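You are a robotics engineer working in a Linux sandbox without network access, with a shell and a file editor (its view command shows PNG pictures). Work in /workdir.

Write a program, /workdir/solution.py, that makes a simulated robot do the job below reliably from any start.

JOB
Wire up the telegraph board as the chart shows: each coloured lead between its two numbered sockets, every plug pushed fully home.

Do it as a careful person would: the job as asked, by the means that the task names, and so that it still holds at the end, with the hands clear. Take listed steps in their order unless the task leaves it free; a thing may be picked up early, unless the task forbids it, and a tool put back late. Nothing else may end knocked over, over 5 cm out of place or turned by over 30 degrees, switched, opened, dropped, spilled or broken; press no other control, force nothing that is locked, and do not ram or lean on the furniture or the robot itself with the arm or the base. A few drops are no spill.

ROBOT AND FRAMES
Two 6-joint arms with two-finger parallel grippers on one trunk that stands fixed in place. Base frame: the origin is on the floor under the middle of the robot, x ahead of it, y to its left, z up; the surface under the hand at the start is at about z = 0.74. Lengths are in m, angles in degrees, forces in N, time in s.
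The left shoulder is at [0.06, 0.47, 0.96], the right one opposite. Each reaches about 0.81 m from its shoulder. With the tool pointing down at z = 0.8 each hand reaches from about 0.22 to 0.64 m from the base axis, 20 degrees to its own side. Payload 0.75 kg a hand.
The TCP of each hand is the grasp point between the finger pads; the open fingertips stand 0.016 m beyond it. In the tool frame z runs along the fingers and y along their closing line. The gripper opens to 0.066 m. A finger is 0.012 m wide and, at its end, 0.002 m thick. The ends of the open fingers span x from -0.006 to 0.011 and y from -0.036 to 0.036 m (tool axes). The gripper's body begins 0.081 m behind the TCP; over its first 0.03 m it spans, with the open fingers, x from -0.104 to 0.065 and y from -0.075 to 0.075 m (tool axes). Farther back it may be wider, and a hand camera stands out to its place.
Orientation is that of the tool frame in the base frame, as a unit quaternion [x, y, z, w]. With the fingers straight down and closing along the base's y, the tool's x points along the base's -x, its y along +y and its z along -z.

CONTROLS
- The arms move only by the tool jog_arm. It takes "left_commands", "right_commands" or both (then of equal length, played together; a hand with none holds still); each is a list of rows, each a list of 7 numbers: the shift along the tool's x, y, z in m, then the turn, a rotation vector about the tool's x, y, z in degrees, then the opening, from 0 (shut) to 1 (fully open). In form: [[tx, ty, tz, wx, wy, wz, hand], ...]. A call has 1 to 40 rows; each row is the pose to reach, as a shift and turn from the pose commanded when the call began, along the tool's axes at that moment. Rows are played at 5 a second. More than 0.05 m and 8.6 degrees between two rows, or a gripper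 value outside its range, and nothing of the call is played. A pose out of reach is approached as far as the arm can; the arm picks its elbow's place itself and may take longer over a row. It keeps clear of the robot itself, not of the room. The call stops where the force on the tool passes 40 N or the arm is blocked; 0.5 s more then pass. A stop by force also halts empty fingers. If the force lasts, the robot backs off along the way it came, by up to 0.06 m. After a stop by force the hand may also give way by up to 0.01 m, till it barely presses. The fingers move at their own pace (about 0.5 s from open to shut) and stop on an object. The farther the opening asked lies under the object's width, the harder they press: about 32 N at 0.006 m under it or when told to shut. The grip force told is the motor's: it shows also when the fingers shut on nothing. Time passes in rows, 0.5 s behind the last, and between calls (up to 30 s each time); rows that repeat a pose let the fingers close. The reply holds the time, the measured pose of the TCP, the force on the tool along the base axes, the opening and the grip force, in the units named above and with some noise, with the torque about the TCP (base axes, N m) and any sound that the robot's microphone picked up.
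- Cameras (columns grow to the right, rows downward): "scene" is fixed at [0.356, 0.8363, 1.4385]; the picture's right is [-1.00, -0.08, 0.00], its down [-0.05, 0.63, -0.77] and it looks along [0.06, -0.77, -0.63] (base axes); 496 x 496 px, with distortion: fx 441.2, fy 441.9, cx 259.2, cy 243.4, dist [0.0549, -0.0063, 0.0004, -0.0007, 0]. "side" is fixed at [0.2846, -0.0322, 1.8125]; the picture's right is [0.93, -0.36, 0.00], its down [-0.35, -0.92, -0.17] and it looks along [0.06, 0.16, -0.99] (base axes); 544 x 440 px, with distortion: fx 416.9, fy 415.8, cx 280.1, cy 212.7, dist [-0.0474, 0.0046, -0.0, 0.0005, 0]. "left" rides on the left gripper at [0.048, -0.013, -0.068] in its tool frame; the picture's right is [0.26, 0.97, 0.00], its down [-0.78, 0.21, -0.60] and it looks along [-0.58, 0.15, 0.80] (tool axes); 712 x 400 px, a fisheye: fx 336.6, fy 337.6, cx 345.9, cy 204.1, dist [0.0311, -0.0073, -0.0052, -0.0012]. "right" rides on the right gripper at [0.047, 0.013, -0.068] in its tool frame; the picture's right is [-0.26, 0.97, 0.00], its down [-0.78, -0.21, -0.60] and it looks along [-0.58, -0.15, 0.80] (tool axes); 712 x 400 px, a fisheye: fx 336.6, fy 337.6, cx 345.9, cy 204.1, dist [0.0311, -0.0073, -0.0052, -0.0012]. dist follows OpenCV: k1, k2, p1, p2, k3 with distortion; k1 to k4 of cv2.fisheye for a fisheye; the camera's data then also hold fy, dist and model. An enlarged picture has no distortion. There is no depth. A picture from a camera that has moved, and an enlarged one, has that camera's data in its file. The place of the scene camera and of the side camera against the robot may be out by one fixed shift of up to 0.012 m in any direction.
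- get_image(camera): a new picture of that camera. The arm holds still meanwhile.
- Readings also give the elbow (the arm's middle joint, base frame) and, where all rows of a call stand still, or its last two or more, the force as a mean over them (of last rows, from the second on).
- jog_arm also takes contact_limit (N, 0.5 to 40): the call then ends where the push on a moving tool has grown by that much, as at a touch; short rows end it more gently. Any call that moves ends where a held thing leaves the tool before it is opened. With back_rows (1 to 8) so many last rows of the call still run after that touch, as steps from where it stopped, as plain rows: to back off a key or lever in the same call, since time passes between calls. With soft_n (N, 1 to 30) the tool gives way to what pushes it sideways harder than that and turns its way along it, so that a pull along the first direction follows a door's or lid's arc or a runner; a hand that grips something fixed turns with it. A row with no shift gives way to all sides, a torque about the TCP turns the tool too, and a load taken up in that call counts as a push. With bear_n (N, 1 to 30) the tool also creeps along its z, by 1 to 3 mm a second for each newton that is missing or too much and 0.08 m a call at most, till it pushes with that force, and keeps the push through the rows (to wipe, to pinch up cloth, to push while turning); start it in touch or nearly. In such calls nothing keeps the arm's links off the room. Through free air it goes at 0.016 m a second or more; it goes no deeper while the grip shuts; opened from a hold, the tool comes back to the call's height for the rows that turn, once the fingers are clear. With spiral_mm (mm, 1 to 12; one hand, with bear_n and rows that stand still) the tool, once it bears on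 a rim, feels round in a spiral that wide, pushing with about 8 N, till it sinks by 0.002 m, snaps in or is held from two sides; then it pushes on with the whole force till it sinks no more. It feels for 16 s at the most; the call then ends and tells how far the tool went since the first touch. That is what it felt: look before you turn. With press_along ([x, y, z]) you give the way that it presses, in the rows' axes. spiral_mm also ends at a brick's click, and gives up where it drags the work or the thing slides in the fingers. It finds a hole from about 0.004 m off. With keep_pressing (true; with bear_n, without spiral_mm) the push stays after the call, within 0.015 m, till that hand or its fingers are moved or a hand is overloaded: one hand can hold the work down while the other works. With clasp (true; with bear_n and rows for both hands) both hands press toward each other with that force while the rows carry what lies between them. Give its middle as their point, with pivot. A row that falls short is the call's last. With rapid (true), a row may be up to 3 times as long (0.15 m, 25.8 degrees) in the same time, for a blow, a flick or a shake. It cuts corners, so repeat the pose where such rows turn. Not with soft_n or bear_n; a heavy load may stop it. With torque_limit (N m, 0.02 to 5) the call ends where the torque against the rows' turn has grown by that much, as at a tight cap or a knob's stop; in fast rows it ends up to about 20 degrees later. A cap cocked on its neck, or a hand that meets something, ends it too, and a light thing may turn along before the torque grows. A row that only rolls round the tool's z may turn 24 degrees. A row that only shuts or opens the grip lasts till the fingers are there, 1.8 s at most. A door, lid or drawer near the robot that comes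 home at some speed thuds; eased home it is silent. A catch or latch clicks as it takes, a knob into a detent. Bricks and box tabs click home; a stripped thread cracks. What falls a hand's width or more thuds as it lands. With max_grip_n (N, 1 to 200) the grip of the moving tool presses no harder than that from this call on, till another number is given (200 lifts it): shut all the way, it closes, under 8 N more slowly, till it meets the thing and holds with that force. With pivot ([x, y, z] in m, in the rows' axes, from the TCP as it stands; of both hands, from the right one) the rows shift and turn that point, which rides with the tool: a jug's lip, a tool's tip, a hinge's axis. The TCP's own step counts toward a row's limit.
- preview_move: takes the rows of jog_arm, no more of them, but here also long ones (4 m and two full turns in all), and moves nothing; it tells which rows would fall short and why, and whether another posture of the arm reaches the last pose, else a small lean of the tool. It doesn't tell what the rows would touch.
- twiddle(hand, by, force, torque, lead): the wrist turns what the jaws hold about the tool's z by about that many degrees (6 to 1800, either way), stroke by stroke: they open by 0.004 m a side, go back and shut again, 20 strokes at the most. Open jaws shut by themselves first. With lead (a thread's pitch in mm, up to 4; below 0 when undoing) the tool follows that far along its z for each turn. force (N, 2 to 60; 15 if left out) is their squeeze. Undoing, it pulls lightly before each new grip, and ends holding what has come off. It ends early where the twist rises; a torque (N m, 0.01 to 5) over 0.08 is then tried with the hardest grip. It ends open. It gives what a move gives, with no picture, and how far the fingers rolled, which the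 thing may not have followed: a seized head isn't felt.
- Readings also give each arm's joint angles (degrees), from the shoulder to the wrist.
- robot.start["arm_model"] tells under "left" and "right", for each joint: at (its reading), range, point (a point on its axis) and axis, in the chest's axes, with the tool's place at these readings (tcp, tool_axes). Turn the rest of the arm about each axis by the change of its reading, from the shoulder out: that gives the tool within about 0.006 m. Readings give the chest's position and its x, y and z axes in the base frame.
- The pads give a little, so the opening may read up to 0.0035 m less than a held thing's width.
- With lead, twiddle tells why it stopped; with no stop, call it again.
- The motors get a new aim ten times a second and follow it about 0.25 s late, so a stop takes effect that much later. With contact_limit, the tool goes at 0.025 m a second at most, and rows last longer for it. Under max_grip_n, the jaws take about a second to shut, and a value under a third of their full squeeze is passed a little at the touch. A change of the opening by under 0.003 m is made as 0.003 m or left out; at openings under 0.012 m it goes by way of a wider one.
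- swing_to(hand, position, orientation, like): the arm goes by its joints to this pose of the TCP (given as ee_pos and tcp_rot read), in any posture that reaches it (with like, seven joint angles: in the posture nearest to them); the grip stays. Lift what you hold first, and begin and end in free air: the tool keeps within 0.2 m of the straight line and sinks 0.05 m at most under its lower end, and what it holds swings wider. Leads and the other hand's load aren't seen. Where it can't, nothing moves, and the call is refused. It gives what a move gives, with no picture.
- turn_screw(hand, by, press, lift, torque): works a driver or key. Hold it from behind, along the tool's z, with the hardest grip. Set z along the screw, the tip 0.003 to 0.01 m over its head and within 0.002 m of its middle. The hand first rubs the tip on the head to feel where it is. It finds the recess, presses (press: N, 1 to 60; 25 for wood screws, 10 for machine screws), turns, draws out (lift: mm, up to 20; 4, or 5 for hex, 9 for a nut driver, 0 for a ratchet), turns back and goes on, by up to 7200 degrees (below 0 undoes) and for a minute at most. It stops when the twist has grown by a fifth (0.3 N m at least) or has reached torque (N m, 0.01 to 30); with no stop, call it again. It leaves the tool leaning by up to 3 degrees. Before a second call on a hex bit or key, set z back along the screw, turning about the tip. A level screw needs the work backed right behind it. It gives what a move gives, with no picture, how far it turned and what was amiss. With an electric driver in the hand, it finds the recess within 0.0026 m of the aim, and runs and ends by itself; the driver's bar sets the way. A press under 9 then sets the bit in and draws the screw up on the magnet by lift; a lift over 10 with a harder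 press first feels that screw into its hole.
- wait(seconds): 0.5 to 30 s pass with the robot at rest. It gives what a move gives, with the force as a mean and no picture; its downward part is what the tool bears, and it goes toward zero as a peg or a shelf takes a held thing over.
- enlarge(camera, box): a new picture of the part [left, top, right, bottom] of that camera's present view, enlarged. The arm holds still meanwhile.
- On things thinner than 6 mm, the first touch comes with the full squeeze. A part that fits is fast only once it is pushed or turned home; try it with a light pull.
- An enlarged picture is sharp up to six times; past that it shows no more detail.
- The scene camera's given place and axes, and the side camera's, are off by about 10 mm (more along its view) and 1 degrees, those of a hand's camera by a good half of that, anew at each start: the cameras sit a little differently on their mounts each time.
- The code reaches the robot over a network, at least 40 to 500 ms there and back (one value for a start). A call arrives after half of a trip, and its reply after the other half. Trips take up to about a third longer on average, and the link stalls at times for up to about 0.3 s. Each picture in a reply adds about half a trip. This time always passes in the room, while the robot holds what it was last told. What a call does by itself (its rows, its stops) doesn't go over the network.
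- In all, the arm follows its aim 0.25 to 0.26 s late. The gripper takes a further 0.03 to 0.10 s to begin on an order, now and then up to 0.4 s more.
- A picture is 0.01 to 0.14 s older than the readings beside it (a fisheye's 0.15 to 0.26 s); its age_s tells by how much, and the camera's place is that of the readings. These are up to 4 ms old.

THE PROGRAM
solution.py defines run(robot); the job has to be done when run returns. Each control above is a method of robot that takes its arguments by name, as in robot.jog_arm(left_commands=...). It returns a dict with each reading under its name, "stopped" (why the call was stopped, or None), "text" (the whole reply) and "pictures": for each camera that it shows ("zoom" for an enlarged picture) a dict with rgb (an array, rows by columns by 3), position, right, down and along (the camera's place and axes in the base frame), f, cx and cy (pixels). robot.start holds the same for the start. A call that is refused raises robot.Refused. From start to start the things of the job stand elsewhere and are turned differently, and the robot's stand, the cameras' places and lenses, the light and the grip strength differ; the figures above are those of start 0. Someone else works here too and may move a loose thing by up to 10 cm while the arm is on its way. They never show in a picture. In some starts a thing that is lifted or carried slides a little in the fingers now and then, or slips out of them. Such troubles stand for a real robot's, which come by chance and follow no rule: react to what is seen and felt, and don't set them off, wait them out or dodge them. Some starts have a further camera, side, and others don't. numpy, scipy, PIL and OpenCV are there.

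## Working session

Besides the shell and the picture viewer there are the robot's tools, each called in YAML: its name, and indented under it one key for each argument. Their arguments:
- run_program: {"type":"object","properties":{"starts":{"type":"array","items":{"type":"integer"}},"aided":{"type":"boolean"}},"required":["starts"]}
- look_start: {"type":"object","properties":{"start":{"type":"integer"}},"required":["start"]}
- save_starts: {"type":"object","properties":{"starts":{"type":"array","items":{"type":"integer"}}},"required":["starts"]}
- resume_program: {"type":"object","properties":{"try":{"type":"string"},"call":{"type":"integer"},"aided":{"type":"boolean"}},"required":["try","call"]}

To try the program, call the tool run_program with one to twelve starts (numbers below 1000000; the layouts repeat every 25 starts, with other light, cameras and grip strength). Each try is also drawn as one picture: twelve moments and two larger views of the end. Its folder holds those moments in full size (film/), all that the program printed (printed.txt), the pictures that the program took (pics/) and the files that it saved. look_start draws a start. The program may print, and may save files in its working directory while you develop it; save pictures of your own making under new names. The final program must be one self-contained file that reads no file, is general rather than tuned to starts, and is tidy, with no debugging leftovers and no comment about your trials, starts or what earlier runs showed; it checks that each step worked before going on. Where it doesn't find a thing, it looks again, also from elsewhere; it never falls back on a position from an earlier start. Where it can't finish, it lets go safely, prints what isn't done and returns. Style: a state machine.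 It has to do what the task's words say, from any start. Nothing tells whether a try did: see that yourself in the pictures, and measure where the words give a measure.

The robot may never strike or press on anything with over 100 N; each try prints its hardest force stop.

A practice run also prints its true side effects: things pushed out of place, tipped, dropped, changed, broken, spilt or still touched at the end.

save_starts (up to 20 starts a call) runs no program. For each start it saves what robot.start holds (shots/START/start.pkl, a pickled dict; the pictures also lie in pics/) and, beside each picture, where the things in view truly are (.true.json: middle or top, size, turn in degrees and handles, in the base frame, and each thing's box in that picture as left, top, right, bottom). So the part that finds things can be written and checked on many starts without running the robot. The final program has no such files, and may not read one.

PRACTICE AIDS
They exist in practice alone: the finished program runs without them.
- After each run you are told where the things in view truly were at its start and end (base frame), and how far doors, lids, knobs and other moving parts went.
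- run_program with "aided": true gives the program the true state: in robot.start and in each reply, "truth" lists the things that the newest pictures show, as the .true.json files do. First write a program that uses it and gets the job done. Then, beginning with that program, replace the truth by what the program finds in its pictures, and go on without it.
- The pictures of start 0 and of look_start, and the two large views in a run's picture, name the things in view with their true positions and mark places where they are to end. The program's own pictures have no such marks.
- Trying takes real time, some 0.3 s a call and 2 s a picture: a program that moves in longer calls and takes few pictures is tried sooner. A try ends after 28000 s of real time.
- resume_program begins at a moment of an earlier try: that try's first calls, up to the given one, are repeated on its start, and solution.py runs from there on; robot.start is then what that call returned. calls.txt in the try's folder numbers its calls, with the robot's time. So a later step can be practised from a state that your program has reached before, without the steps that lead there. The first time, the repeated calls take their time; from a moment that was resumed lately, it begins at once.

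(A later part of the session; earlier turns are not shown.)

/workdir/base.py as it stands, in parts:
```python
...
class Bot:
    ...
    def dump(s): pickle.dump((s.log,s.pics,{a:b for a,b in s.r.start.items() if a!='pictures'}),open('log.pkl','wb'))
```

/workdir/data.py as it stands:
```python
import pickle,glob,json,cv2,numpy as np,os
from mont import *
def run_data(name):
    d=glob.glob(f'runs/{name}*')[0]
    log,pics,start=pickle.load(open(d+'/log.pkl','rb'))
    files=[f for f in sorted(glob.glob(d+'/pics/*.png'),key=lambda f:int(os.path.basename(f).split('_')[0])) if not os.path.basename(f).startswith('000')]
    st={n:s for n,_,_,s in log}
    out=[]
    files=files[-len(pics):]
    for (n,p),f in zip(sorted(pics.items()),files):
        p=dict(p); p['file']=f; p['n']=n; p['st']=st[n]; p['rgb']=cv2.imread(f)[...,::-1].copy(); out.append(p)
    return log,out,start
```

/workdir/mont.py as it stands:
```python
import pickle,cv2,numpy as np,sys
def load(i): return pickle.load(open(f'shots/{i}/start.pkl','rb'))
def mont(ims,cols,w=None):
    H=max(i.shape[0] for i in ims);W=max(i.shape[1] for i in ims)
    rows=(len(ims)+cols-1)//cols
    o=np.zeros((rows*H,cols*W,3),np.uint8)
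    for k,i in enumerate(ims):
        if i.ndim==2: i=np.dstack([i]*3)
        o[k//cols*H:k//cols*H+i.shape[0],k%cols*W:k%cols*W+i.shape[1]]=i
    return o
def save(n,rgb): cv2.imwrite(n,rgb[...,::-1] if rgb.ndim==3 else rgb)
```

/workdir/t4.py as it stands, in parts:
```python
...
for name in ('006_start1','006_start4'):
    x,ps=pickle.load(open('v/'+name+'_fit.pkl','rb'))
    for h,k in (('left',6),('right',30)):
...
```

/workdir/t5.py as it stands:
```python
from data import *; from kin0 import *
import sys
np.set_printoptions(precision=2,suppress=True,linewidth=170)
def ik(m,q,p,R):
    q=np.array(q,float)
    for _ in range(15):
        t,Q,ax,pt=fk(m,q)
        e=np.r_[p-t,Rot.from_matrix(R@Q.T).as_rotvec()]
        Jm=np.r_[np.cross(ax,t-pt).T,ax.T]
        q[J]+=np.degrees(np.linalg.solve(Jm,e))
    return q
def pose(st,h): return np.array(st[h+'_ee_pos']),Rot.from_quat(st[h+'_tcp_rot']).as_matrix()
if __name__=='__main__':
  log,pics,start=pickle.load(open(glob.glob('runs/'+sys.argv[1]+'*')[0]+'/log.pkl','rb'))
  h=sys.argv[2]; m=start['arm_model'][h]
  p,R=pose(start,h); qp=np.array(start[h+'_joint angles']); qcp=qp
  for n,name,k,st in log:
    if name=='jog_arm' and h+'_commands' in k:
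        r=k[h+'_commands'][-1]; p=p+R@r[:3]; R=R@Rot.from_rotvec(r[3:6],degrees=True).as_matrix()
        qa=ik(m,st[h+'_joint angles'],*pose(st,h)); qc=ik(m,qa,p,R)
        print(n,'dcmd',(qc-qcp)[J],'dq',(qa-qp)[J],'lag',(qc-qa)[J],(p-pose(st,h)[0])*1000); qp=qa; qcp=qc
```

```bash
cd /workdir; python3 t5.py 007 left
```

```text
2 dcmd [ 20.38  19.98  23.39 -34.37 -58.    47.98] dq [ 20.27  19.98  22.45 -33.96 -57.43  47.39] lag [ 0.11  0.    0.94 -0.41 -0.57  0.59] [-3.9  2.2 -4. ]
3 dcmd [0. 0. 0. 0. 0. 0.] dq [0. 0. 0. 0. 0. 0.] lag [ 0.11  0.    0.94 -0.41 -0.57  0.59] [-3.9  2.2 -4. ]
4 dcmd [-0.21  0.19 -0.35  0.2   0.05 -0.4 ] dq [-0.15  0.25 -0.01  0.19 -0.13 -0.48] lag [ 0.05 -0.06  0.61 -0.4  -0.39  0.66] [-2.1  1.4 -2. ]
5 dcmd [-0.21  0.19 -0.35  0.2   0.05 -0.4 ] dq [-0.3   0.15  0.01 -0.   -0.   -0.27] lag [ 0.15 -0.01  0.24 -0.2  -0.34  0.53] [-1.2 -0.8 -0.8]
6 dcmd [-0.2   0.2  -0.36  0.2   0.05 -0.4 ] dq [ 0.04  0.06  0.01 -0.34  0.02  0.32] lag [-0.09  0.12 -0.12  0.34 -0.31 -0.19] [ 0.6 -1.  -0.5]
7 dcmd [-0.2   0.2  -0.36  0.2   0.05 -0.4 ] dq [-0.08  0.16 -0.16  0.02 -0.03 -0.09] lag [-0.21  0.16 -0.32  0.52 -0.22 -0.5 ] [ 1.7 -0.9 -0. ]
8 dcmd [-0.2   0.2  -0.36  0.2   0.06 -0.4 ] dq [-0.26 -0.01 -0.33  0.46  0.05 -0.81] lag [-0.15  0.37 -0.35  0.26 -0.22 -0.08] [ 1.6 -0.9 -1.3]
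9 dcmd [-0.2   0.2  -0.36  0.2   0.06 -0.4 ] dq [-0.35  0.24 -0.42  0.31 -0.08 -0.5 ] lag [ 0.    0.32 -0.29  0.16 -0.08  0.02] [ 0.7 -1.2 -1.2]
10 dcmd [-0.2   0.2  -0.36  0.2   0.06 -0.4 ] dq [-0.08  0.11 -0.31  0.08 -0.01 -0.17] lag [-0.11  0.41 -0.35  0.28 -0.01 -0.21] [ 1.1 -0.4 -1.8]
11 dcmd [-0.2   0.2  -0.37  0.2   0.06 -0.4 ] dq [-0.27  0.17 -0.23  0.26  0.06 -0.62] lag [-0.04  0.44 -0.48  0.22 -0.01  0.01] [ 1.5 -1.4 -1.3]
12 dcmd [ 0. -0.  0.  0.  0.  0.] dq [-0.    0.03 -0.03 -0.02  0.02  0.13] lag [-0.04  0.41 -0.45  0.24 -0.03 -0.12] [ 1.4 -1.4 -1.2]
13 dcmd [ 0.   -0.26 -0.05  0.27  0.26 -0.32] dq [ 0.06 -0.01 -0.01  0.05  0.26 -0.16] lag [-0.1   0.15 -0.5   0.45 -0.03 -0.27] [ 2.  -1.8  0.9]
14 dcmd [ 0.   -0.26 -0.06  0.26  0.26 -0.31] dq [-0.06 -0.01 -0.16  0.51  0.31 -0.56] lag [-0.04 -0.1  -0.4   0.2  -0.08 -0.03] [ 2.1 -2.1  2.6]
15 dcmd [ 0.   -0.26 -0.06  0.26  0.27 -0.31] dq [ 0.02  0.   -0.02  0.11  0.19  0.01] lag [-0.06 -0.36 -0.43  0.35 -0.   -0.35] [ 2.5 -2.4  4.7]
16 dcmd [ 0.   -0.25 -0.06  0.26  0.27 -0.31] dq [ 0.01  0.02 -0.11  0.2   0.2  -0.32] lag [-0.07 -0.63 -0.39  0.41  0.07 -0.33] [ 2.6 -2.4  6.6]
17 dcmd [ 0.   -0.25 -0.06  0.25  0.27 -0.3 ] dq [ 0.03  0.01 -0.09  0.32  0.38 -0.31] lag [-0.1  -0.9  -0.36  0.35 -0.04 -0.33] [ 3.3 -2.8  8.7]
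18 dcmd [ 0.   -0.25 -0.07  0.25  0.27 -0.3 ] dq [-0.01 -0.27  0.16  0.11  0.07 -0.25] lag [-0.09 -0.88 -0.58  0.49  0.16 -0.38] [ 3.8 -3.3  9.4]
19 dcmd [ 0.   -0.25 -0.07  0.25  0.27 -0.3 ] dq [ 0.01  0.03 -0.22  0.18  0.42 -0.25] lag [-0.1  -1.15 -0.43  0.55  0.01 -0.42] [ 3.6 -3.5 10.9]
20 dcmd [ 0.   -0.25 -0.07  0.24  0.27 -0.29] dq [-0.03 -0.32 -0.02  0.37  0.16 -0.52] lag [-0.07 -1.08 -0.48  0.43  0.13 -0.2 ] [ 3.6 -3.3 10.6]
21 dcmd [-0.    0.25  0.07 -0.24 -0.27  0.29] dq [-0.   -0.03  0.07 -0.04 -0.04  0.04] lag [-0.07 -0.81 -0.48  0.22 -0.1   0.05] [ 3.8 -3.5  8.7]
22 dcmd [-0.    0.25  0.07 -0.25 -0.27  0.3 ] dq [ 0.05  0.03 -0.06 -0.25  0.1   0.22] lag [-0.11 -0.58 -0.36  0.23 -0.48  0.13] [ 3.5 -3.5  6.5]
23 dcmd [-0.    0.25  0.07 -0.25 -0.27  0.3 ] dq [-0.01 -0.06  0.12 -0.31 -0.34  0.43] lag [-0.1  -0.27 -0.42  0.29 -0.41  0.  ] [ 3.  -3.2  4.2]
24 dcmd [-0.    0.25  0.06 -0.25 -0.27  0.3 ] dq [-0.11  0.03 -0.11  0.07 -0.22 -0.14] lag [ 0.01 -0.04 -0.24 -0.03 -0.46  0.44] [ 1.8 -2.7  1.8]
25 dcmd [-0.    0.25  0.06 -0.26 -0.27  0.31] dq [ 0.   -0.05  0.11 -0.43 -0.5   0.45] lag [ 0.01  0.26 -0.29  0.14 -0.23  0.29] [ 1.  -1.8 -0.6]
26 dcmd [-0.    0.26  0.06 -0.26 -0.27  0.31] dq [-0.02  0.08 -0.11 -0.12 -0.09  0.32] lag [ 0.03  0.43 -0.12 -0.   -0.4   0.28] [ 0.2 -1.4 -2.6]
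27 dcmd [-0.    0.26  0.06 -0.26 -0.26  0.31] dq [ 0.03  0.31 -0.11 -0.06 -0.01  0.11] lag [ 0.01  0.37  0.04 -0.21 -0.65  0.49] [ 0.2 -1.2 -2.7]
28 dcmd [-0.    0.26  0.05 -0.27 -0.26  0.32] dq [-0.02  0.25  0.08 -0.39 -0.44  0.43] lag [ 0.03  0.38  0.02 -0.09 -0.48  0.38] [-0.2 -1.  -2.8]
29 dcmd [-0.21 -0.19  0.34 -0.07 -0.21 -0.09] dq [-0.1   0.02 -0.02 -0.07 -0.21 -0.12] lag [-0.08  0.18  0.37 -0.09 -0.48  0.41] [-1.1  1.  -2.9]
30 dcmd [-0.21 -0.18  0.34 -0.07 -0.21 -0.09] dq [-0.21  0.    0.26 -0.18 -0.28  0.15] lag [-0.08 -0.01  0.45  0.02 -0.41  0.17] [-1.4  1.2 -1.9]
31 dcmd [-0.22 -0.18  0.33 -0.07 -0.21 -0.09] dq [-0.28  0.06  0.22 -0.06 -0.17 -0.04] lag [-0.02 -0.25  0.57  0.01 -0.45  0.11] [-1.8  0.8 -0.5]
32 dcmd [-0.22 -0.18  0.33 -0.07 -0.21 -0.1 ] dq [-0.17 -0.08  0.45 -0.27 -0.41  0.08] lag [-0.07 -0.36  0.44  0.21 -0.25 -0.06] [-1.3  0.9  0.7]
33 dcmd [-0.22 -0.18  0.33 -0.07 -0.21 -0.1 ] dq [-0.21 -0.01  0.11  0.08  0.01 -0.14] lag [-0.08 -0.53  0.67  0.07 -0.47 -0.02] [-1.6  1.1  1.2]
34 dcmd [-0.22 -0.18  0.33 -0.07 -0.21 -0.1 ] dq [-0.19 -0.01  0.31 -0.36 -0.14  0.07] lag [-0.11 -0.7   0.68  0.36 -0.54 -0.18] [-1.6  0.7  2.3]
35 dcmd [ 0.22  0.18 -0.33  0.07  0.21  0.1 ] dq [0. 0. 0. 0. 0. 0.] lag [ 0.11 -0.52  0.36  0.43 -0.33 -0.08] [-1.6 -1.3  2.3]
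36 dcmd [ 0.22  0.18 -0.33  0.07  0.21  0.1 ] dq [ 0.01 -0.01  0.02  0.07 -0.11 -0.02] lag [ 0.31 -0.33  0.01  0.43 -0.01  0.04] [-1.5 -2.9  2.3]
37 dcmd [ 0.22  0.18 -0.33  0.07  0.21  0.1 ] dq [ 0.33  0.03 -0.06  0.03  0.02  0.18] lag [ 0.21 -0.18 -0.26  0.47  0.17 -0.04] [-0.2 -2.6  2.3]
38 dcmd [ 0.22  0.18 -0.33  0.07  0.21  0.09] dq [ 0.21 -0.07 -0.04  0.15  0.02 -0.16] lag [ 0.21  0.07 -0.56  0.39  0.36  0.21] [ 0.7 -2.9  1.7]
39 dcmd [ 0.21  0.18 -0.34  0.07  0.21  0.09] dq [ 0.2   0.11 -0.53  0.1   0.41  0.09] lag [ 0.22  0.14 -0.36  0.36  0.16  0.21] [-0.2 -2.6  0.3]
40 dcmd [ 0.21  0.19 -0.34  0.07  0.21  0.09] dq [ 0.34  0.03 -0.31 -0.05  0.32  0.28] lag [ 0.09  0.29 -0.4   0.49  0.05  0.03] [ 0.2 -2.1 -0.8]
41 dcmd [-0.  0. -0. -0. -0.  0.] dq [ 0. -0.  0. -0. -0.  0.] lag [ 0.09  0.29 -0.4   0.49  0.05  0.03] [ 0.2 -2.1 -0.8]
```

```bash
cd /workdir; cat > t6.py <<'E'
from t5 import *
def lags(name,h):
  log,pics,start=pickle.load(open(glob.glob('runs/'+name+'*')[0]+'/log.pkl','rb'))
  m=start['arm_model'][h]; out=[]
  p,R=pose(start,h); qp=np.array(start[h+'_joint angles'])
  for n,name,k,st in log:
    if name=='jog_arm' and h+'_commands' in k:
        r=k[h+'_commands'][-1]; p=p+R@r[:3]; R=R@Rot.from_rotvec(r[3:6],degrees=True).as_matrix()
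        qa=ik(m,st[h+'_joint angles'],*pose(st,h)); qc=ik(m,qa,p,R)
        t,Q,ax,pt=fk(m,qa); Jm=np.r_[np.cross(ax,t-pt).T,ax.T]
        tau=Jm.T@np.r_[st.get(h+'_mean force',st[h+'_ft_force']) if 0 else st[h+'_ft_force'],st[h+'_ft_torque']]
        out.append(np.r_[(qc-qa)[J],tau,(qa-qp)[J]]); qp=qa
  return np.array(out)
if __name__=='__main__':
 for name,h in (('007','left'),('006_start1','left'),('006_start1','right'),('006_start4','left'),('006_start4','right')):
  D=lags(name,h); print(name,h)
  for j in range(6):
    a,b=np.polyfit(D[:,j],D[:,6+j],1); c=np.corrcoef(D[:,j],D[:,6+j])[0,1]
    up=D[:,12+j]>0.3; dn=D[:,12+j]<-0.3
    print('  j',j,'K Nm/deg %.2f b %.2f corr %.2f'%(a,b,c),'lag+ %.2f %.2f lag- %.2f %.2f'%(D[up,j].mean(),D[up,j].std(),D[dn,j].mean(),D[dn,j].std()),'tau+ %.2f %.2f tau- %.2f %.2f'%(D[up,6+j].mean(),D[up,6+j].std(),D[dn,6+j].mean(),D[dn,6+j].std()))
E
python3 t6.py 2>/dev/null
```

```text
007 left
  j 0 K Nm/deg -0.41 b -0.10 corr -0.16 lag+ 0.13 0.05 lag- 0.00 0.00 tau+ -0.27 0.09 tau- -0.49 0.00
  j 1 K Nm/deg -1.36 b 0.16 corr -0.63 lag+ 0.19 0.18 lag- -1.08 0.00 tau+ -0.92 0.53 tau- 2.02 0.00
  j 2 K Nm/deg -2.61 b 0.61 corr -0.80 lag+ 0.69 0.21 lag- -0.35 0.03 tau+ -1.57 0.46 tau- 2.31 0.23
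  j 3 K Nm/deg 0.19 b 0.06 corr 0.37 lag+ 0.28 0.10 lag- 0.11 0.28 tau+ 0.18 0.04 tau- 0.03 0.14
  j 4 K Nm/deg 0.78 b 0.53 corr 0.31 lag+ 0.02 0.08 lag- -0.39 0.13 tau+ 0.59 0.47 tau- 0.20 0.53
  j 5 K Nm/deg 0.07 b 0.00 corr 0.43 lag+ 0.23 0.25 lag- -0.03 0.30 tau+ 0.04 0.03 tau- -0.03 0.02
006_start1 left
  j 0 K Nm/deg -0.41 b 0.04 corr -0.21 lag+ 0.05 0.32 lag- -0.09 0.23 tau+ -0.17 0.56 tau- 0.26 0.30
  j 1 K Nm/deg -0.35 b 0.30 corr -0.34 lag+ 0.08 0.30 lag- -0.84 0.38 tau+ 0.28 0.61 tau- 0.59 0.51
  j 2 K Nm/deg -2.47 b 0.41 corr -0.63 lag+ 0.30 0.46 lag- -0.36 0.32 tau+ -1.14 1.33 tau- 2.47 0.37
  j 3 K Nm/deg 0.05 b 0.05 corr 0.12 lag+ 0.24 0.53 lag- 0.46 0.54 tau+ 0.02 0.14 tau- 0.10 0.24
  j 4 K Nm/deg 0.11 b 0.06 corr 0.03 lag+ 0.12 0.26 lag- -0.06 0.41 tau+ 0.20 1.32 tau- -0.15 1.12
  j 5 K Nm/deg -0.01 b -0.01 corr -0.09 lag+ -0.13 0.65 lag- -0.40 0.71 tau+ 0.01 0.04 tau- -0.02 0.04
006_start1 right
  j 0 K Nm/deg -0.59 b -0.04 corr -0.26 lag+ 0.03 0.26 lag- -0.04 0.25 tau+ -0.39 0.59 tau- 0.26 0.43
  j 1 K Nm/deg -0.53 b 0.43 corr -0.57 lag+ 0.62 0.33 lag- -0.53 0.47 tau+ 0.07 0.59 tau- 0.73 0.55
  j 2 K Nm/deg -2.14 b -0.05 corr -0.69 lag+ 0.27 0.30 lag- -0.60 0.47 tau+ -1.23 1.05 tau- 1.88 0.78
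  j 3 K Nm/deg 0.08 b 0.07 corr 0.30 lag+ -0.30 0.35 lag- -0.24 0.77 tau+ 0.04 0.14 tau- 0.05 0.17
  j 4 K Nm/deg 0.83 b 0.01 corr 0.23 lag+ 0.20 0.23 lag- -0.03 0.39 tau+ 0.41 1.33 tau- -0.27 0.89
  j 5 K Nm/deg 0.01 b 0.01 corr 0.12 lag+ 0.04 0.87 lag- -0.06 0.42 tau+ 0.03 0.05 tau- -0.00 0.05
006_start4 left
  j 0 K Nm/deg 0.35 b 0.02 corr 0.14 lag+ 0.00 0.21 lag- -0.11 0.12 tau+ -0.15 0.55 tau- 0.18 0.38
  j 1 K Nm/deg -0.59 b 0.16 corr -0.51 lag+ 0.20 0.19 lag- -0.83 0.33 tau+ 0.13 0.70 tau- 0.54 0.56
  j 2 K Nm/deg -4.10 b 0.46 corr -0.88 lag+ 0.31 0.35 lag- -0.35 0.21 tau+ -1.19 1.28 tau- 2.47 0.54
  j 3 K Nm/deg 0.04 b 0.05 corr 0.11 lag+ 0.32 1.04 lag- 0.23 0.31 tau+ -0.00 0.14 tau- 0.09 0.29
  j 4 K Nm/deg -0.05 b 0.09 corr -0.01 lag+ -0.08 0.25 lag- -0.31 0.33 tau+ 0.37 1.31 tau- -0.23 1.09
  j 5 K Nm/deg 0.01 b -0.01 corr 0.26 lag+ -0.03 0.25 lag- -0.34 1.10 tau+ 0.01 0.04 tau- -0.03 0.02
006_start4 right
  j 0 K Nm/deg -0.67 b -0.02 corr -0.31 lag+ 0.07 0.18 lag- -0.07 0.25 tau+ -0.31 0.51 tau- 0.24 0.33
  j 1 K Nm/deg -0.55 b 0.47 corr -0.52 lag+ 0.73 0.27 lag- -0.46 0.41 tau+ 0.04 0.66 tau- 0.74 0.62
  j 2 K Nm/deg -2.38 b -0.45 corr -0.68 lag+ -0.04 0.41 lag- -0.57 0.40 tau+ -1.19 0.87 tau- 1.83 0.57
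  j 3 K Nm/deg 0.10 b 0.06 corr 0.30 lag+ -0.20 0.53 lag- -0.15 0.48 tau+ 0.02 0.17 tau- 0.08 0.16
  j 4 K Nm/deg -0.22 b 0.11 corr -0.07 lag+ 0.36 0.27 lag- 0.04 0.36 tau+ 0.34 1.22 tau- -0.23 0.84
  j 5 K Nm/deg -0.01 b 0.01 corr -0.09 lag+ 0.01 0.48 lag- -0.23 0.61 tau+ 0.04 0.05 tau- -0.01 0.05
```

```bash
mkdir -p /workdir/src; cd /workdir; cat > src/a_core.py <<'E'
"""Wire up the telegraph board as its chart shows.

Both arms first calibrate themselves on the board's sockets. The chart is then read, and the
plugs are found, picked up, measured in the fingers and pushed home one by one. A plug that only
the other arm can reach is first laid down between the two. Every step is checked in a picture.

Lengths are in metres; angles are in degrees, except joint angles, which are in radians.
"""
import itertools

import cv2
import numpy as np
from scipy import ndimage
from scipy.optimize import least_squares
from scipy.spatial.transform import Rotation

HANDS = ("left", "right")
UP = np.array([0.0, 0.0, 1.0])
TABLE_Z = 0.74
FULL_OPENING = 0.066


class Trouble(Exception):
    """A step did not work out; the state machine decides what follows."""


# ---------------------------------------------------------------- geometry

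def unit(v):
    v = np.asarray(v, float)
    return v / np.linalg.norm(v, axis=-1, keepdims=True)


def spin(vector):
    """Rotation matrix of a rotation vector in radians."""
    return cv2.Rodrigues(np.asarray(vector, float))[0]


def spin_of(matrix):
    return Rotation.from_matrix(matrix).as_rotvec()


def about(axis, degrees):
    return spin(unit(axis) * np.radians(degrees))


def level(heading):
    """Horizontal unit vector with this heading."""
    return np.array([np.cos(np.radians(heading)), np.sin(np.radians(heading)), 0.0])


def heading_of(v):
    return np.degrees(np.arctan2(v[1], v[0]))


def angle_between(a, b):
    return np.degrees(np.arccos(np.clip(unit(a) @ unit(b), -1, 1)))


def attitude(heading, tilt, lean=0.0):
    """Tool axes: fingers down, tipped forward by tilt, tipped to the left by lean, then turned."""
    down = np.diag([-1.0, 1.0, -1.0])
    return about(UP, heading) @ about([1, 0, 0], lean) @ about([0, 1, 0], -tilt) @ down


class Pose:
    """A rigid frame: origin p and axes R (as columns)."""

    def __init__(self, p, R):
        self.p, self.R = np.array(p, float), np.array(R, float)

    def __matmul__(self, other):
        return Pose(self.p + self.R @ other.p, self.R @ other.R)

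    def inverse(self):
        return Pose(-self.R.T @ self.p, self.R.T)

    def outward(self, points):
        return np.asarray(points) @ self.R.T + self.p

    def inward(self, points):
        return (np.asarray(points) - self.p) @ self.R

    def shifted(self, shift):
        return Pose(self.p + shift, self.R)

    def toward(self, other, part):
        return Pose(self.p + part * (other.p - self.p),
                    self.R @ spin(part * spin_of(self.R.T @ other.R)))


# ---------------------------------------------------------------- pictures

class Lens:
    """Projection of a fisheye picture or of an enlarged, undistorted one."""

    def __init__(self, data):
        self.focal = np.array([data["f"], data.get("fy", data["f"])])
        self.centre = np.array([data["cx"], data["cy"]])
        self.k = np.array(data["dist"]) if data.get("model") == "fisheye" else None
        self.size = np.array(data["rgb"].shape[1::-1])

    def stretch(self, angle):
        a2, k = angle * angle, self.k
        return 1 + a2 * (k[0] + a2 * (k[1] + a2 * (k[2] + a2 * k[3])))

    def project(self, points):
        if self.k is None:
            scale = 1 / np.maximum(points[..., 2], 1e-4)
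        else:
            r = np.hypot(points[..., 0], points[..., 1]) + 1e-12
            angle = np.minimum(np.arctan2(r, points[..., 2]), 1.35)
            scale = angle * self.stretch(angle) / r
        return points[..., :2] * scale[..., None] * self.focal + self.centre

    def rays(self, pixels):
        xy = (np.asarray(pixels, float) - self.centre) / self.focal
        if self.k is None:
            return unit(np.concatenate([xy, np.ones_like(xy[..., :1])], -1))
        r = np.linalg.norm(xy, axis=-1, keepdims=True) + 1e-12
        angle = r
        for _ in range(10):
            angle = r / self.stretch(angle)
        return np.concatenate([xy / r * np.sin(angle), np.cos(angle)], -1)

    def shows(self, pixels, margin=2):
        inside = np.all((pixels >= margin) & (pixels <= self.size - 1 - margin), axis=-1)
        if self.k is not None:
            inside &= np.linalg.norm((pixels - self.centre) / self.focal, axis=-1) < 1.06
        return inside


class View:
    """A hand camera's picture, with the arm's state when it was taken."""

    def __init__(self, arm, data):
        self.arm, self.lens, self.rgb = arm, Lens(data), data["rgb"]
        u, _, vt = np.linalg.svd(np.stack([data["right"], data["down"], data["along"]], 1))
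        self.q = arm.solve(Pose(data["position"], u @ vt) @ arm.nominal_mount.inverse(), arm.q)
        self.width = arm.width
        self.update()

    def update(self):
        self.tool = self.arm.forward(self.q + self.arm.offsets)
        self.camera = self.tool @ self.arm.mount

    def project(self, points):
        return self.lens.project(self.camera.inward(points))

    def rays(self, pixels):
        return self.lens.rays(pixels) @ self.camera.R.T

    def sample(self, pixels, image=None):
        """Values at a two-dimensional array of pixels."""
        image = self.rgb.astype(np.float32) if image is None else image
        pixels = pixels.astype(np.float32)
        return cv2.remap(image, pixels[..., 0], pixels[..., 1], cv2.INTER_LINEAR,
                         borderMode=cv2.BORDER_REPLICATE)
E
cat > src/b_arm.py <<'E'


# ---------------------------------------------------------------- arms

class Link:
    """The connection to the robot, with the newest value of each reading."""

    def __init__(self, robot):
        self.robot, self.readings = robot, dict(robot.start)

    def call(self, name, **arguments):
        try:
            reply = getattr(self.robot, name)(**arguments)
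        except self.robot.Refused as refusal:
            raise Trouble(f"{name} was refused: {refusal}")
        self.readings.update(reply)
        return reply


class Arm:
    """One arm. Poses are true ones: the readings corrected by the calibrated joint offsets."""

    JOINTS = [0, 1, 3, 4, 5, 6]
    SLACK = np.radians([0.12, 0.6, 0.4, 0.15, 0.2, 0.2])  # half of each joint's dead band

    def __init__(self, link, hand):
        self.link, self.hand = link, hand
        self.side = 1.0 if hand == "left" else -1.0
        start = link.robot.start
        model = start["arm_model"][hand]
        chest = Pose(start["chest position"], np.transpose(start["chest axes"]))
        self.axes = unit(np.array(model["axis"])[self.JOINTS]) @ chest.R.T
        self.points = chest.outward(np.array(model["point"])[self.JOINTS])
        self.rest = np.radians(model["at"])[self.JOINTS]
        self.limits = np.radians(model["range"])[self.JOINTS]
        u, _, vt = np.linalg.svd(np.transpose(model["tool_axes"]))
        self.rest_tool = chest @ Pose(model["tcp"], u @ vt)
        picture = start["pictures"][hand]
        u, _, vt = np.linalg.svd(np.stack([picture[k] for k in ("right", "down", "along")], 1))
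        self.nominal_mount = self.rest_tool.inverse() @ Pose(picture["position"], u @ vt)
        self.lens = Lens(picture)
        self.mount = self.nominal_mount
        self.offsets = np.zeros(6)
        self.q = self.rest.copy()
        self.lead = np.zeros(6)  # how far each joint's command is ahead of the joint
        self.opening = min(1.0, self.width / FULL_OPENING)

    # kinematics

    def chain(self, q):
        """The tool's pose, and each joint's axis and a point on it."""
        frame, axes, points = Pose(np.zeros(3), np.eye(3)), [], []
        for axis, point, turn in zip(self.axes, self.points, q - self.rest):
            axes.append(frame.R @ axis)
            points.append(frame.outward(point))
            R = spin(axis * turn)
            frame = frame @ Pose(point - R @ point, R)
        return frame @ self.rest_tool, np.array(axes), np.array(points)

    def forward(self, q):
        return self.chain(q)[0]

    def jacobian(self, q):
        tool, axes, points = self.chain(q)
        return tool, np.vstack([np.cross(axes, tool.p - points).T, axes.T])

    def solve(self, pose, q):
        """Joint angles for a pose, from a nearby posture on."""
        for _ in range(40):
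            tool, J = self.jacobian(q)
            miss = np.r_[pose.p - tool.p, spin_of(pose.R @ tool.R.T)]
            if np.abs(miss).max() < 1e-6:
                break
            step = np.linalg.solve(J.T @ J + 1e-6 * np.eye(6), J.T @ miss)
            q = q + step * min(1.0, 0.3 / np.abs(step).max())
        return q

    def margin(self, pose):
        """How far the wrist stays within the arm's reach at this pose; negative if beyond it."""
        shoulder, elbow, wrist = self.points[[1, 2, 4]]
        longest = np.linalg.norm(elbow - shoulder) + np.linalg.norm(wrist - elbow)
        distance = np.linalg.norm(pose.outward(self.rest_tool.inward(wrist)) - shoulder)
        return min(longest - distance, distance - 0.2)

    # readings

    def reading(self, name):
        return self.link.readings[f"{self.hand}_{name}"]

    @property
    def width(self):
        return self.reading("width")

    @property
    def pose(self):
        return self.forward(self.q + self.offsets)

    def read_joints(self):
        read = Pose(self.reading("ee_pos"), Rotation.from_quat(self.reading("tcp_rot")).as_matrix())
        self.q = self.solve(read, np.radians(self.reading("joint angles"))[self.JOINTS])

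    def look(self):
        return View(self, self.link.call("get_image", camera=self.hand)["pictures"][self.hand])

    def look_closely(self, point, span):
        """An enlarged picture of about span metres around a point."""
        seen = (self.pose @ self.mount).inward(point)
        half = np.clip(0.5 * span / np.linalg.norm(seen) * self.lens.focal[0], 50, 150)
        middle = np.clip(self.lens.project(seen), half, self.lens.size - half)
        box = [int(v) for v in np.r_[middle - half, middle + half]]
        return View(self, self.link.call("enlarge", camera=self.hand, box=box)["pictures"]["zoom"])

    # motion

    def play(self, commands, step=0.04, pause=0, **options):
        """Command these poses, in the readings' terms, one after the other. Returns any stop."""
        start = last = self.forward(self.q + self.lead)
        path = []
        for pose in commands:
            count = max(1, int(np.ceil(np.linalg.norm(pose.p - last.p) / step)),
                        int(np.ceil(np.degrees(np.linalg.norm(spin_of(last.R.T @ pose.R))) / 7)))
            path += [last.toward(pose, (k + 1) / count) for k in range(count)]
            last = pose
        path += [last] * pause
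        stopped, command = None, self.q + self.lead
        while path and not stopped:
            part, path = path[:36], path[36:]
            rows = [[*map(float, start.inward(pose.p)),
                     *map(float, np.degrees(spin_of(start.R.T @ pose.R))), float(self.opening)]
                    for pose in part]
            stopped = self.link.call("jog_arm", **{f"{self.hand}_commands": rows}, **options)["stopped"]
            start = part[-1]
        self.read_joints()
        self.lead = np.zeros(6) if stopped else self.solve(last, self.q) - self.q
        return stopped

    def move(self, *poses, step=0.04, pause=0, **options):
        """Go through these true poses in free air, taking up the joints' slack."""
        q, commands = self.q + self.offsets, []
        for pose in poses:
            before, here = q, self.forward(q)
            for part in (0.25, 0.5, 0.75, 1.0):
                q = self.solve(here.toward(pose, part), q)
            if np.linalg.norm(self.forward(q).p - pose.p) > 0.002:
                raise Trouble("a pose is out of reach")
            way = np.sign(q - before) * (np.abs(q - before) > np.radians(0.03))
            lead = np.where(way * self.lead >= self.SLACK, self.lead, way * self.SLACK)
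            commands.append(self.forward(q - self.offsets + np.where(way == 0, self.lead, lead)))
        stopped = self.play(commands, step, pause, **options)
        self.lead = np.clip(self.lead, -1.5 * self.SLACK, 1.5 * self.SLACK)
        if stopped:
            raise Trouble(f"the {self.hand} arm was stopped: {stopped}")

    def settle(self, pose, within=0.0005, tries=6):
        """Close in on a pose until the readings agree with it."""
        for _ in range(tries):
            if np.linalg.norm(self.pose.p - pose.p) <= within:
                break
            self.move(pose)
        return np.linalg.norm(self.pose.p - pose.p)

    def set_fingers(self, width, **options):
        self.opening = float(np.clip(width / FULL_OPENING, 0, 1))
        lead = self.lead
        self.play([self.forward(self.q + self.lead)], pause=2, **options)
        self.lead = lead
E
cat > src/c_board.py <<'E'


# ---------------------------------------------------------------- board and calibration

SOCKET_ROW = np.array([(2 - k // 2) * 0.135 + (0.5 - k % 2) * 0.052 for k in range(10)])
SOCKET_HEIGHT = 0.0375
RING_RADIUS, HOLE_RADIUS = 0.0075, 0.0025


def find_rings(view, face, reach):
    """Brass rings within reach of the socket row, as (y, z) on the plane of the board's face."""
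    cell = 0.0005
    ys = np.arange(SOCKET_ROW[-1] - 2 * reach - 0.012, SOCKET_ROW[0] + 2 * reach + 0.012, cell)
    zs = np.arange(-reach - 0.012, reach + 0.012, cell)
    Y, Z = np.meshgrid(ys, zs)
    pixels = view.project(face.outward(np.stack([0 * Y, Y, Z], -1)))
    flat = view.sample(pixels)
    yellow = 0.5 * (flat[..., 0] + flat[..., 1]) - flat[..., 2]
    bright = flat.mean(-1)
    half = 21
    r = np.hypot(*np.mgrid[-half:half + 1, -half:half + 1]) * cell
    ring = cv2.GaussianBlur(((r < RING_RADIUS) & (r > HOLE_RADIUS)).astype(np.float32), (0, 0), 1.5)
    score = cv2.matchTemplate(yellow, ring, cv2.TM_CCOEFF_NORMED)
    peaks = (score > 0.8) & (score == cv2.dilate(score, np.ones((15, 15))))
    rings = []
    for i, j in np.argwhere(peaks[1:-1, 1:-1]) + 1:
        patch = np.s_[i:i + 2 * half + 1, j:j + 2 * half + 1]
        brass, plate = ring > 0.8, (r > RING_RADIUS + 0.0015) & (r < RING_RADIUS + 0.003)
        if (not view.lens.shows(pixels[patch][r < RING_RADIUS + 0.001], 1).all()
                or np.median(bright[patch][plate]) > 0.7 * np.median(bright[patch][brass])
                or np.median(yellow[patch][brass]) < 0.2 * np.median(bright[patch][brass])):
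            continue
        across, upright = score[i, j - 1:j + 2], score[i - 1:i + 2, j]
        dy, dz = [0.5 * (s[0] - s[2]) / (s[0] - 2 * s[1] + s[2] - 1e-9) for s in (across, upright)]
        rings.append((ys[j + half] + dy * cell, zs[i + half] + dz * cell, score[i, j]))
    return np.array(rings).reshape(-1, 3)


def number_row(rings):
    """Number the rings of a picture that shows the board from end to end: {socket: ring}."""
    best = {}
    order = np.argsort(-rings[:, 0])
    for a, b, c in itertools.combinations(order, 3):
        (ya, za, _), (yc, zc, _) = rings[a], rings[c]
        if not 0.35 < ya - yc < 0.85:
            continue
        in_line = np.abs(rings[:, 1] - za - (rings[:, 0] - ya) * (zc - za) / (yc - ya)) < 0.004
        if not in_line[b]:
            continue
        for sockets in itertools.product((0, 1), range(3, 7), (8, 9)):
            s, y = SOCKET_ROW[list(sockets)], rings[[a, b, c], 0]
            scale, shift, slant = np.linalg.solve(np.stack([s, np.ones(3), -s * y], 1), y)
            if abs(slant) > 0.9:
                continue
            gaps = np.abs(((scale * SOCKET_ROW + shift) / (1 + slant * SOCKET_ROW))[:, None] - rings[:, 0])
            gaps[:, ~in_line] = 1
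            found = {k: gaps[k].argmin() for k in range(10) if gaps[k].min() < 0.003}
            if len(found) > len(best):
                best = found
    return best if len(best) >= 7 else {}


class Board:
    """The board's face, and the arms' calibration, fitted to every sighting of the sockets.

    The face's x points into the sockets, its y along their row, and its origin is the row's middle.
    """

    ARM_SPREAD = np.r_[np.radians([0.8, 0.5, 0.5, 2.5, 1.5, 2.5]), [0.006] * 3, np.radians([0.4] * 3)]
    SPREAD = np.r_[0.1, 0.1, 0.001, 0.3, ARM_SPREAD, ARM_SPREAD]

    def __init__(self, arms):
        self.arms = arms
        self.expected = np.r_[0.56, 0.1, TABLE_Z + SOCKET_HEIGHT, 0.0, np.zeros(24)]
        self.sightings = []
        self.fingertips = {}
        self.adopt(self.expected)

    def adopt(self, values):
        self.values = values
        self.face = Pose(values[:3], spin(UP * values[3]))
        self.heading = np.degrees(values[3])
        self.table = values[2] - SOCKET_HEIGHT
        for arm, own in zip(self.arms, values[4:].reshape(2, 12)):
            arm.offsets = own[:6]
            arm.mount = Pose(arm.nominal_mount.p + own[6:9], spin(own[9:]) @ arm.nominal_mount.R)

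    def socket(self, index):
        return self.face.outward([0, SOCKET_ROW[index], 0])

    def knows(self, arm):
        return any(seen_by is arm for seen_by, *_ in self.sightings)

    def note(self, view, reach=0.015, skip=()):
        """Keep the sockets that a picture shows; returns their number."""
        first = not self.knows(view.arm)
        rings = find_rings(view, self.face, 0.09 if first else reach)
        if first:
            found = number_row(rings)
        else:
            gaps = np.hypot(SOCKET_ROW[:, None] - rings[:, 0], rings[:, 1])
            found = {k: gaps[k].argmin() for k in range(10)
                     if k not in skip and len(rings) and gaps[k].min() < reach}
        if found:
            points = self.face.outward([[0, *rings[i, :2]] for i in found.values()])
            self.sightings.append((view.arm, view.q, list(found), unit(view.camera.inward(points))))
        return len(found)

    def misses(self, values):
        """Angles between where things were seen and where they should be, in thousandths of a radian."""
        self.adopt(values)
        sockets = self.face.outward(SOCKET_ROW[:, None] * [0, 1, 0])
        parts = [unit((arm.forward(q + arm.offsets) @ arm.mount).inward(sockets[numbers])) - rays
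                 for arm, q, numbers, rays in self.sightings]
        parts += [0.5 * (unit(arm.mount.inward(corners)) - rays)
                  for arm, (corners, rays) in self.fingertips.items()]
        return 1000 * np.concatenate(parts).ravel()

    def fit(self):
        """Refit everything; returns the typical miss."""
        weights = np.ones_like(self.misses(self.values))
        for _ in range(3):
            values = least_squares(
                lambda v: np.r_[weights * self.misses(v), 0.6 * (v - self.expected) / self.SPREAD],
                self.values, x_scale=self.SPREAD, max_nfev=6).x
            misses = np.linalg.norm(self.misses(values).reshape(-1, 3), axis=1)
            weights = np.repeat(1 / np.sqrt(1 + (misses / 1.5) ** 2), 3)
        return np.median(misses)
E
cat > t7.py <<'E'
import sys,time
exec(''.join(open(f'src/{n}.py').read() for n in ('a_core','b_arm','c_board')))
from data import *
np.set_printoptions(precision=2,suppress=True,linewidth=170)
class Fake: pass
def setup(name):
    log,pics,start=run_data(name); S=int(name.split('start')[1])
    r=Fake(); r.start=load(S); link=Link(r); arms=[Arm(link,h) for h in HANDS]
    def view(p):
        arm=arms[HANDS.index(p['cam'])]; link.readings.update(p['st']); arm.read_joints(); return View(arm,p)
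    return pics,arms,view
if __name__=='__main__':
  for name,first in (('006_start1',(34,185)),('006_start4',(13,185))):
    pics,arms,view=setup(name); B=Board(arms)
    x,ps=pickle.load(open('v/'+name+'_fit.pkl','rb'))
    t=time.time()
    for p in pics:
        if p['n'] in first:
            v=view(p); print(find_rings(v,B.face,0.09).T*1000); n=B.note(v); print(n, n and B.fit(),B.values[:4]*1000)
    for k,p in enumerate(pics):
        v=view(p); n=B.note(v,0.02)
        if k%36 in(0,2,5,10,35): print(k,n,B.fit(),B.values[:4]*1000,time.time()-t)
    for a in arms: print(np.degrees(a.offsets),a.mount.p*1000)
    print(len(B.misses(B.values))/3,np.percentile(np.linalg.norm(B.misses(B.values).reshape(-1,3),axis=1),[50,90,99]))
    pickle.dump(B.values,open('v/'+name+'_val.pkl','wb'))
E
python3 t7.py
```

```text
[[-171.42 -115.1   -25.88   29.86  117.48  172.1   258.74  312.57]
 [ -24.42  -22.06  -18.33  -16.08  -12.32  -10.04   -6.44   -4.18]
 [ 887.33  897.02  903.52  916.49  912.16  921.81  902.51  886.8 ]]
0 0 [560.  100.  777.5   0. ]
[[-289.03 -235.18 -149.2   -95.26   -9.08   44.92  131.16  185.22  271.69  325.79]
 [   1.5     1.47    1.53    1.54    1.59    1.74    1.77    1.85    1.93    1.88]
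 [ 937.77  936.61  938.06  935.39  928.44  917.98  889.02  875.23  842.12  827.72]]
10 0.09720369520809155 [547.49 106.63 777.54  -8.01]
0 0 0.09720369543896834 [547.49 106.63 777.54  -8.01] 0.8006713390350342
2 0 0.0972036952207313 [547.49 106.63 777.54  -8.01] 1.0795578956604004
5 2 0.11434680925170825 [543.71 103.74 777.32   7.58] 1.4479739665985107
10 8 0.34811792709473194 [543.31 101.09 776.09   0.3 ] 1.9549815654754639
35 5 0.6667613535636178 [543.92 100.37 777.27   1.22] 3.903162956237793
36 7 0.6186004959430704 [542.3   98.26 777.26  -3.14] 5.373244285583496
38 4 0.6606918836506546 [545.41 102.39 777.26   5.15] 7.766801595687866
41 7 0.6993688391867572 [544.09 100.76 777.02   1.38] 9.549448490142822
46 4 0.6886312972553695 [544.09 100.82 776.74   1.3 ] 11.56047248840332
71 3 0.7974706157447466 [543.86 100.92 775.68  -0.09] 15.18712067604065
[-0.56  0.08 -0.33  1.31 -0.52  0.56] [ 41.41 -15.1  -71.82]
[-1.    0.1  -0.16  2.75 -0.7  -2.65] [ 54.24  10.07 -69.54]
348.0 [0.8  1.87 4.66]
[[-300.71 -238.68 -143.06  -85.13   58.69  142.65  193.57  272.35  320.2 ]
 [ -29.76  -24.81  -17.02  -12.48   -0.8     5.98   10.13   16.49   20.37]
 [ 807.06  835.13  878.23  901.83  934.07  960.68  962.96  953.88  939.27]]
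9 0.09946675018669474 [541.5  126.2  777.51 -35.73]
[[ 293.06    4.01   58.08  145.88  201.88 -214.7  -132.91  -80.76 -265.06]
 [  -5.51   -4.95   -4.97   -5.18   -5.23   -4.28   -4.52   -4.57   -4.09]
 [ 806.75  920.31  902.58  861.55  832.71  960.41  955.57  941.22  965.03]]
9 0.0960171313092828 [546.69 142.43 777.45  -2.09]
0 4 0.12067916386546687 [541.1  149.67 777.31   5.98] 0.8510293960571289
2 3 0.2420197966408721 [541.25 149.05 777.44   0.8 ] 1.13330078125
5 4 0.23394216102865212 [541.   149.16 776.81   0.37] 1.5678637027740479
10 7 0.39402230126589316 [540.89 149.24 776.79  -0.07] 2.2079155445098877
35 8 0.5969875820040458 [540.91 149.37 776.75   0.87] 4.372925758361816
36 3 0.5763458003267059 [539.9  147.85 776.75  -2.29] 5.95871376991272
38 2 0.5574367538562974 [540.5  148.75 776.75  -0.44] 7.637246131896973
41 7 0.5726053739406097 [539.26 146.98 776.61  -4.37] 9.259475469589233
46 2 0.6161143438578429 [539.04 146.69 776.57  -5.09] 11.380254030227661
71 2 0.6478512229215916 [538.9  146.86 775.73  -5.93] 14.369900941848755
[-0.37 -0.19  0.13  2.22 -0.28  2.22] [ 51.02  -3.61 -68.53]
[-0.14  0.04  0.27 -0.61  1.02 -0.03] [ 48.59  17.46 -74.94]
354.0 [0.65 1.39 3.44]
```

```bash
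cd /workdir; cat > src/z_dev.py <<'E'


# ================= development harness (not part of the final program)
import pickle as _pk, builtins as _b, time as _time, traceback as _tb, os as _os
_LOG = []; _PICS = {}; _OUT = open("out.txt", "w"); _N = [0]; _LINK = [None]
np.set_printoptions(precision=4, suppress=True, linewidth=200)
def print(*a):
    _b.print(f"[{_N[0]}]", *a, file=_OUT, flush=True)
_call = Link.call
def _logged(self, name, **k):
    _LINK[0] = self
    r = _call(self, name, **k); _N[0] += 1
    _LOG.append((_N[0], name, k, {a: b for a, b in self.readings.items() if a not in ("pictures", "arm_model")}))
    for c, p in r["pictures"].items():
        _PICS[_N[0]] = dict({a: b for a, b in p.items() if a != "rgb"}, cam=k.get("camera"), box=k.get("box"))
    return r
Link.call = _logged
_run = run
def run(robot):
    t = _time.process_time()
    try:
        _run(robot)
    except Exception:
        print(_tb.format_exc()); _b.print(_tb.format_exc()[-1200:])
    finally:
        print("cpu", _time.process_time() - t)
        _pk.dump((_LOG, _PICS, {a: b for a, b in robot.start.items() if a != "pictures"}), open("log.pkl", "wb"))
E
cat > src/x_exp.py <<'E'

def park(arm):
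    arm.move(Pose([0.33, arm.side * 0.45, 1.0], attitude(0, 0)))
def calibrate(board, arm):
    s = arm.side
    arm.set_fingers(FULL_OPENING)
    for p, R in (([0.32, 0.04 + 0.08 * s, 0.97], attitude(8 if s < 0 else 0, 35)), ([0.30, 0.04 + 0.08 * s, 1.0], attitude(10, 45))):
        arm.move(Pose(p, R), pause=2)
        n = board.note(arm.look()); print('first', n)
        if n: break
    board.fit()
    for x, y, z, h, t, l in ((0.37,0.10,0.90,-25,30,10),(0.44,0.06,0.83,20,35,0),(0.45,0.18,0.84,-30,12,-15),(0.36,0.22,0.82,-5,45,15),
                             (0.44,0.32,0.83,-40,25,0),(0.45,0.27,0.86,15,20,15),(0.40,0.15,0.95,-60,15,0),(0.40,0.12,0.88,45,20,-10)):
        if s < 0: y = y - 0.04
        arm.move(Pose([x, s * y, z], attitude(s * h, t, s * l)), pause=2)
        n = board.note(arm.look(), 0.02); print(n, board.fit(), board.values[:4], np.degrees(arm.offsets), arm.mount.p)
def plugs(link, colour):
    out = []
    for t in link.readings['truth']:
        if t['name'] == colour + ' plug': out.append((np.array(t['centre']), t['yaw'] + 90, t['tilt']))
    return out
def run(robot):
    link = Link(robot); arms = L, R = [Arm(link, h) for h in HANDS]; B = Board(arms)
    park(L); calibrate(B, R); park(R); calibrate(B, L)
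    _pk.dump(B.values, open('values.pkl', 'wb'))
    L.move(Pose([0.36, 0.25, 0.9], attitude(0, 15)), pause=2); L.look()
    c, h, _ = plugs(link, 'red')[0]
    for hh, t in ((h - 90, 5), (h - 60, 10)):
        pose = Pose(c + [0, 0, 0.04] + 0.03 * level(hh), attitude(hh, t))
        L.move(pose); print(L.settle(pose)); L.set_fingers(0.066); L.look(); L.look_closely(c, 0.07)
    pose = Pose(B.socket(3) + [-0.06, 0, 0.02], attitude(0, 35)); L.move(pose.shifted(0.04 * UP), pose)
    for k in range(6):
        print((L.pose.p - pose.p) * 1000, np.degrees(spin_of(L.pose.R @ pose.R.T))); L.move(pose)
    L.set_fingers(0.066); L.look(); L.look_closely(B.socket(3), 0.04); L.look_closely(B.socket(3), 0.1)
E
cat src/a_core.py src/b_arm.py src/c_board.py src/x_exp.py src/z_dev.py > solution.py
```

```text
(no output)
```

run_program:
  starts: [1]
  aided: true

```text
start 1: the program ran to its end; ended at 98 s after 73 calls; force stops 0; side effects: none; picture: runs/008_start1/film.png
truly, at the start (base frame, m): red lead middle [0.328, 0.242, 0.743]; red plug middle [0.432, 0.286, 0.746], turned -82.0 degrees; red plug middle [0.44, 0.23, 0.746], turned -82.0 degrees; blue lead middle [0.388, -0.189, 0.743]; blue plug middle [0.498, -0.159, 0.746], turned -89.0 degrees; blue plug middle [0.499, -0.215, 0.746], turned -89.0 degrees; green lead middle [0.337, 0.103, 0.743]; green plug middle [0.45, 0.096, 0.746], turned -108.0 degrees; green plug middle [0.433, 0.042, 0.746], turned -108.0 degrees; yellow lead middle [0.391, 0.336, 0.743]; yellow plug middle [0.5, 0.36, 0.746], turned -88.0 degrees; yellow plug middle [0.502, 0.304, 0.746], turned -88.0 degrees; white lead middle [0.367, -0.011, 0.743]; white plug middle [0.48, -0.013, 0.746], turned -105.0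 degrees; white plug middle [0.465, -0.067, 0.746], turned -105.0 degrees
truly, at the end (base frame, m): red lead middle [0.328, 0.242, 0.743]; red plug middle [0.432, 0.286, 0.746], turned -82.0 degrees; red plug middle [0.44, 0.23, 0.746], turned -82.0 degrees; blue lead middle [0.388, -0.189, 0.743]; blue plug middle [0.498, -0.159, 0.746], turned -89.0 degrees; blue plug middle [0.499, -0.215, 0.746], turned -89.0 degrees; green lead middle [0.337, 0.103, 0.743]; green plug middle [0.45, 0.096, 0.746], turned -108.0 degrees; green plug middle [0.433, 0.042, 0.746], turned -108.0 degrees; yellow lead middle [0.391, 0.336, 0.743]; yellow plug middle [0.5, 0.36, 0.746], turned -88.0 degrees; yellow plug middle [0.502, 0.304, 0.746], turned -88.0 degrees; white lead middle [0.367, -0.011, 0.743]; white plug middle [0.48, -0.013, 0.746], turned -105.0 degrees; white plug middle [0.465, -0.067, 0.746], turned -105.0 degrees; wiring chart middle [0.815, 0.207, 0.873], turned -80.0 degrees
```

```bash
cd /workdir; d=$(ls -d runs/* | tail -1); echo $d; cat $d/out.txt
```

```text
runs/008_start1
[4] first 10
[6] 5 0.08385970915056114 [0.5353 0.111  0.7774 0.019 ] [-0.0242 -0.0734 -0.0852  2.0104 -0.7993 -2.4978] [ 0.054   0.0115 -0.0696]
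[8] 3 0.11690814703271724 [0.5361 0.1109 0.7775 0.0214] [-0.024  -0.0932 -0.1714  1.9909 -0.8217 -2.6882] [ 0.0554  0.0107 -0.068 ]
[10] 3 0.25491989405985555 [0.5323 0.111  0.777  0.0177] [-0.026   0.775  -1.0841  2.6922  0.1104 -2.8223] [ 0.0549  0.0104 -0.0736]
[12] 4 0.708327556833093 [0.5331 0.1114 0.7755 0.0192] [-0.0259  0.156  -0.3811  2.7654 -0.5357 -2.9063] [ 0.056   0.0109 -0.0691]
[14] 2 0.7331136980907498 [0.534  0.1114 0.7745 0.0162] [-0.0249  0.2269 -0.3769  2.7582 -0.6328 -2.7161] [ 0.0558  0.0115 -0.0686]
[16] 1 0.6712655914637722 [0.5336 0.1112 0.7746 0.0177] [-0.0252  0.1979 -0.3681  2.7661 -0.6228 -2.7939] [ 0.056   0.0111 -0.0686]
[18] 7 0.5858783930109656 [0.5337 0.1104 0.7751 0.0176] [-0.0248  0.1325 -0.301   2.7701 -0.6289 -2.807 ] [ 0.0555  0.0104 -0.0687]
[20] 4 0.684126354648938 [0.534  0.11   0.7756 0.017 ] [-0.0243  0.0572 -0.2386  2.7667 -0.6482 -2.7723] [ 0.0553  0.0101 -0.0686]
[24] first 10
[26] 7 0.4070396975473687 [0.5427 0.1028 0.7755 0.002 ] [-0.2088 -0.2144  0.2667  0.5298 -0.9645  1.447 ] [ 0.0443 -0.0133 -0.0708]
[28] 5 0.42721576595680616 [0.5431 0.1023 0.7756 0.0014] [-0.6162  0.0596  0.2998  0.7819 -1.2873  1.1367] [ 0.041  -0.0145 -0.0745]
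[30] 2 0.46698906457560146 [0.5435 0.1017 0.7755 0.0009] [-0.6423  0.0737 -0.4486  1.2651 -0.3618  0.4899] [ 0.0429 -0.0146 -0.0719]
[32] 3 0.5143105217665598 [ 0.5442  0.1011  0.7759 -0.0001] [-0.6633 -0.0559 -0.3986  1.2281 -0.4686  0.4103] [ 0.0432 -0.0152 -0.0711]
[34] 7 0.868374942354381 [0.5438 0.1017 0.7752 0.0001] [-0.5348 -0.1405 -0.0312  1.1237 -0.6634  0.665 ] [ 0.042  -0.0151 -0.0713]
[36] 3 0.9980819420856715 [0.5437 0.1016 0.7754 0.0005] [-0.5588 -0.0562 -0.084   1.1742 -0.6472  0.6684] [ 0.0416 -0.0155 -0.0719]
[38] 8 0.7784616782990504 [0.5438 0.1016 0.776  0.0004] [-0.5737 -0.037  -0.083   1.2463 -0.6174  0.6232] [ 0.0413 -0.0155 -0.0724]
[40] 5 0.8393498271642514 [0.5439 0.1014 0.776  0.0004] [-0.5639 -0.0437 -0.1024  1.2445 -0.6208  0.6275] [ 0.0411 -0.0155 -0.0722]
[49] 0.0020712127420818493
[59] 0.0011648711313974665
[63] [-1.6257  3.8941 -2.2274] [0.6434 0.1811 0.3228]
[64] [ 1.6641 -1.1975  0.1502] [-0.1348 -0.0827 -0.2886]
[65] [ 1.2507 -1.6922  0.5293] [-0.0237 -0.1856 -0.2544]
[66] [-0.0019  2.5225 -0.2047] [ 0.0638 -0.1805  0.2584]
[67] [-1.3549  0.9504 -0.354 ] [ 0.1568  0.3844 -0.0743]
[68] [-0.1464 -1.4205  0.6385] [-0.2705  0.0306  0.1486]
[73] cpu 12.422665861
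```

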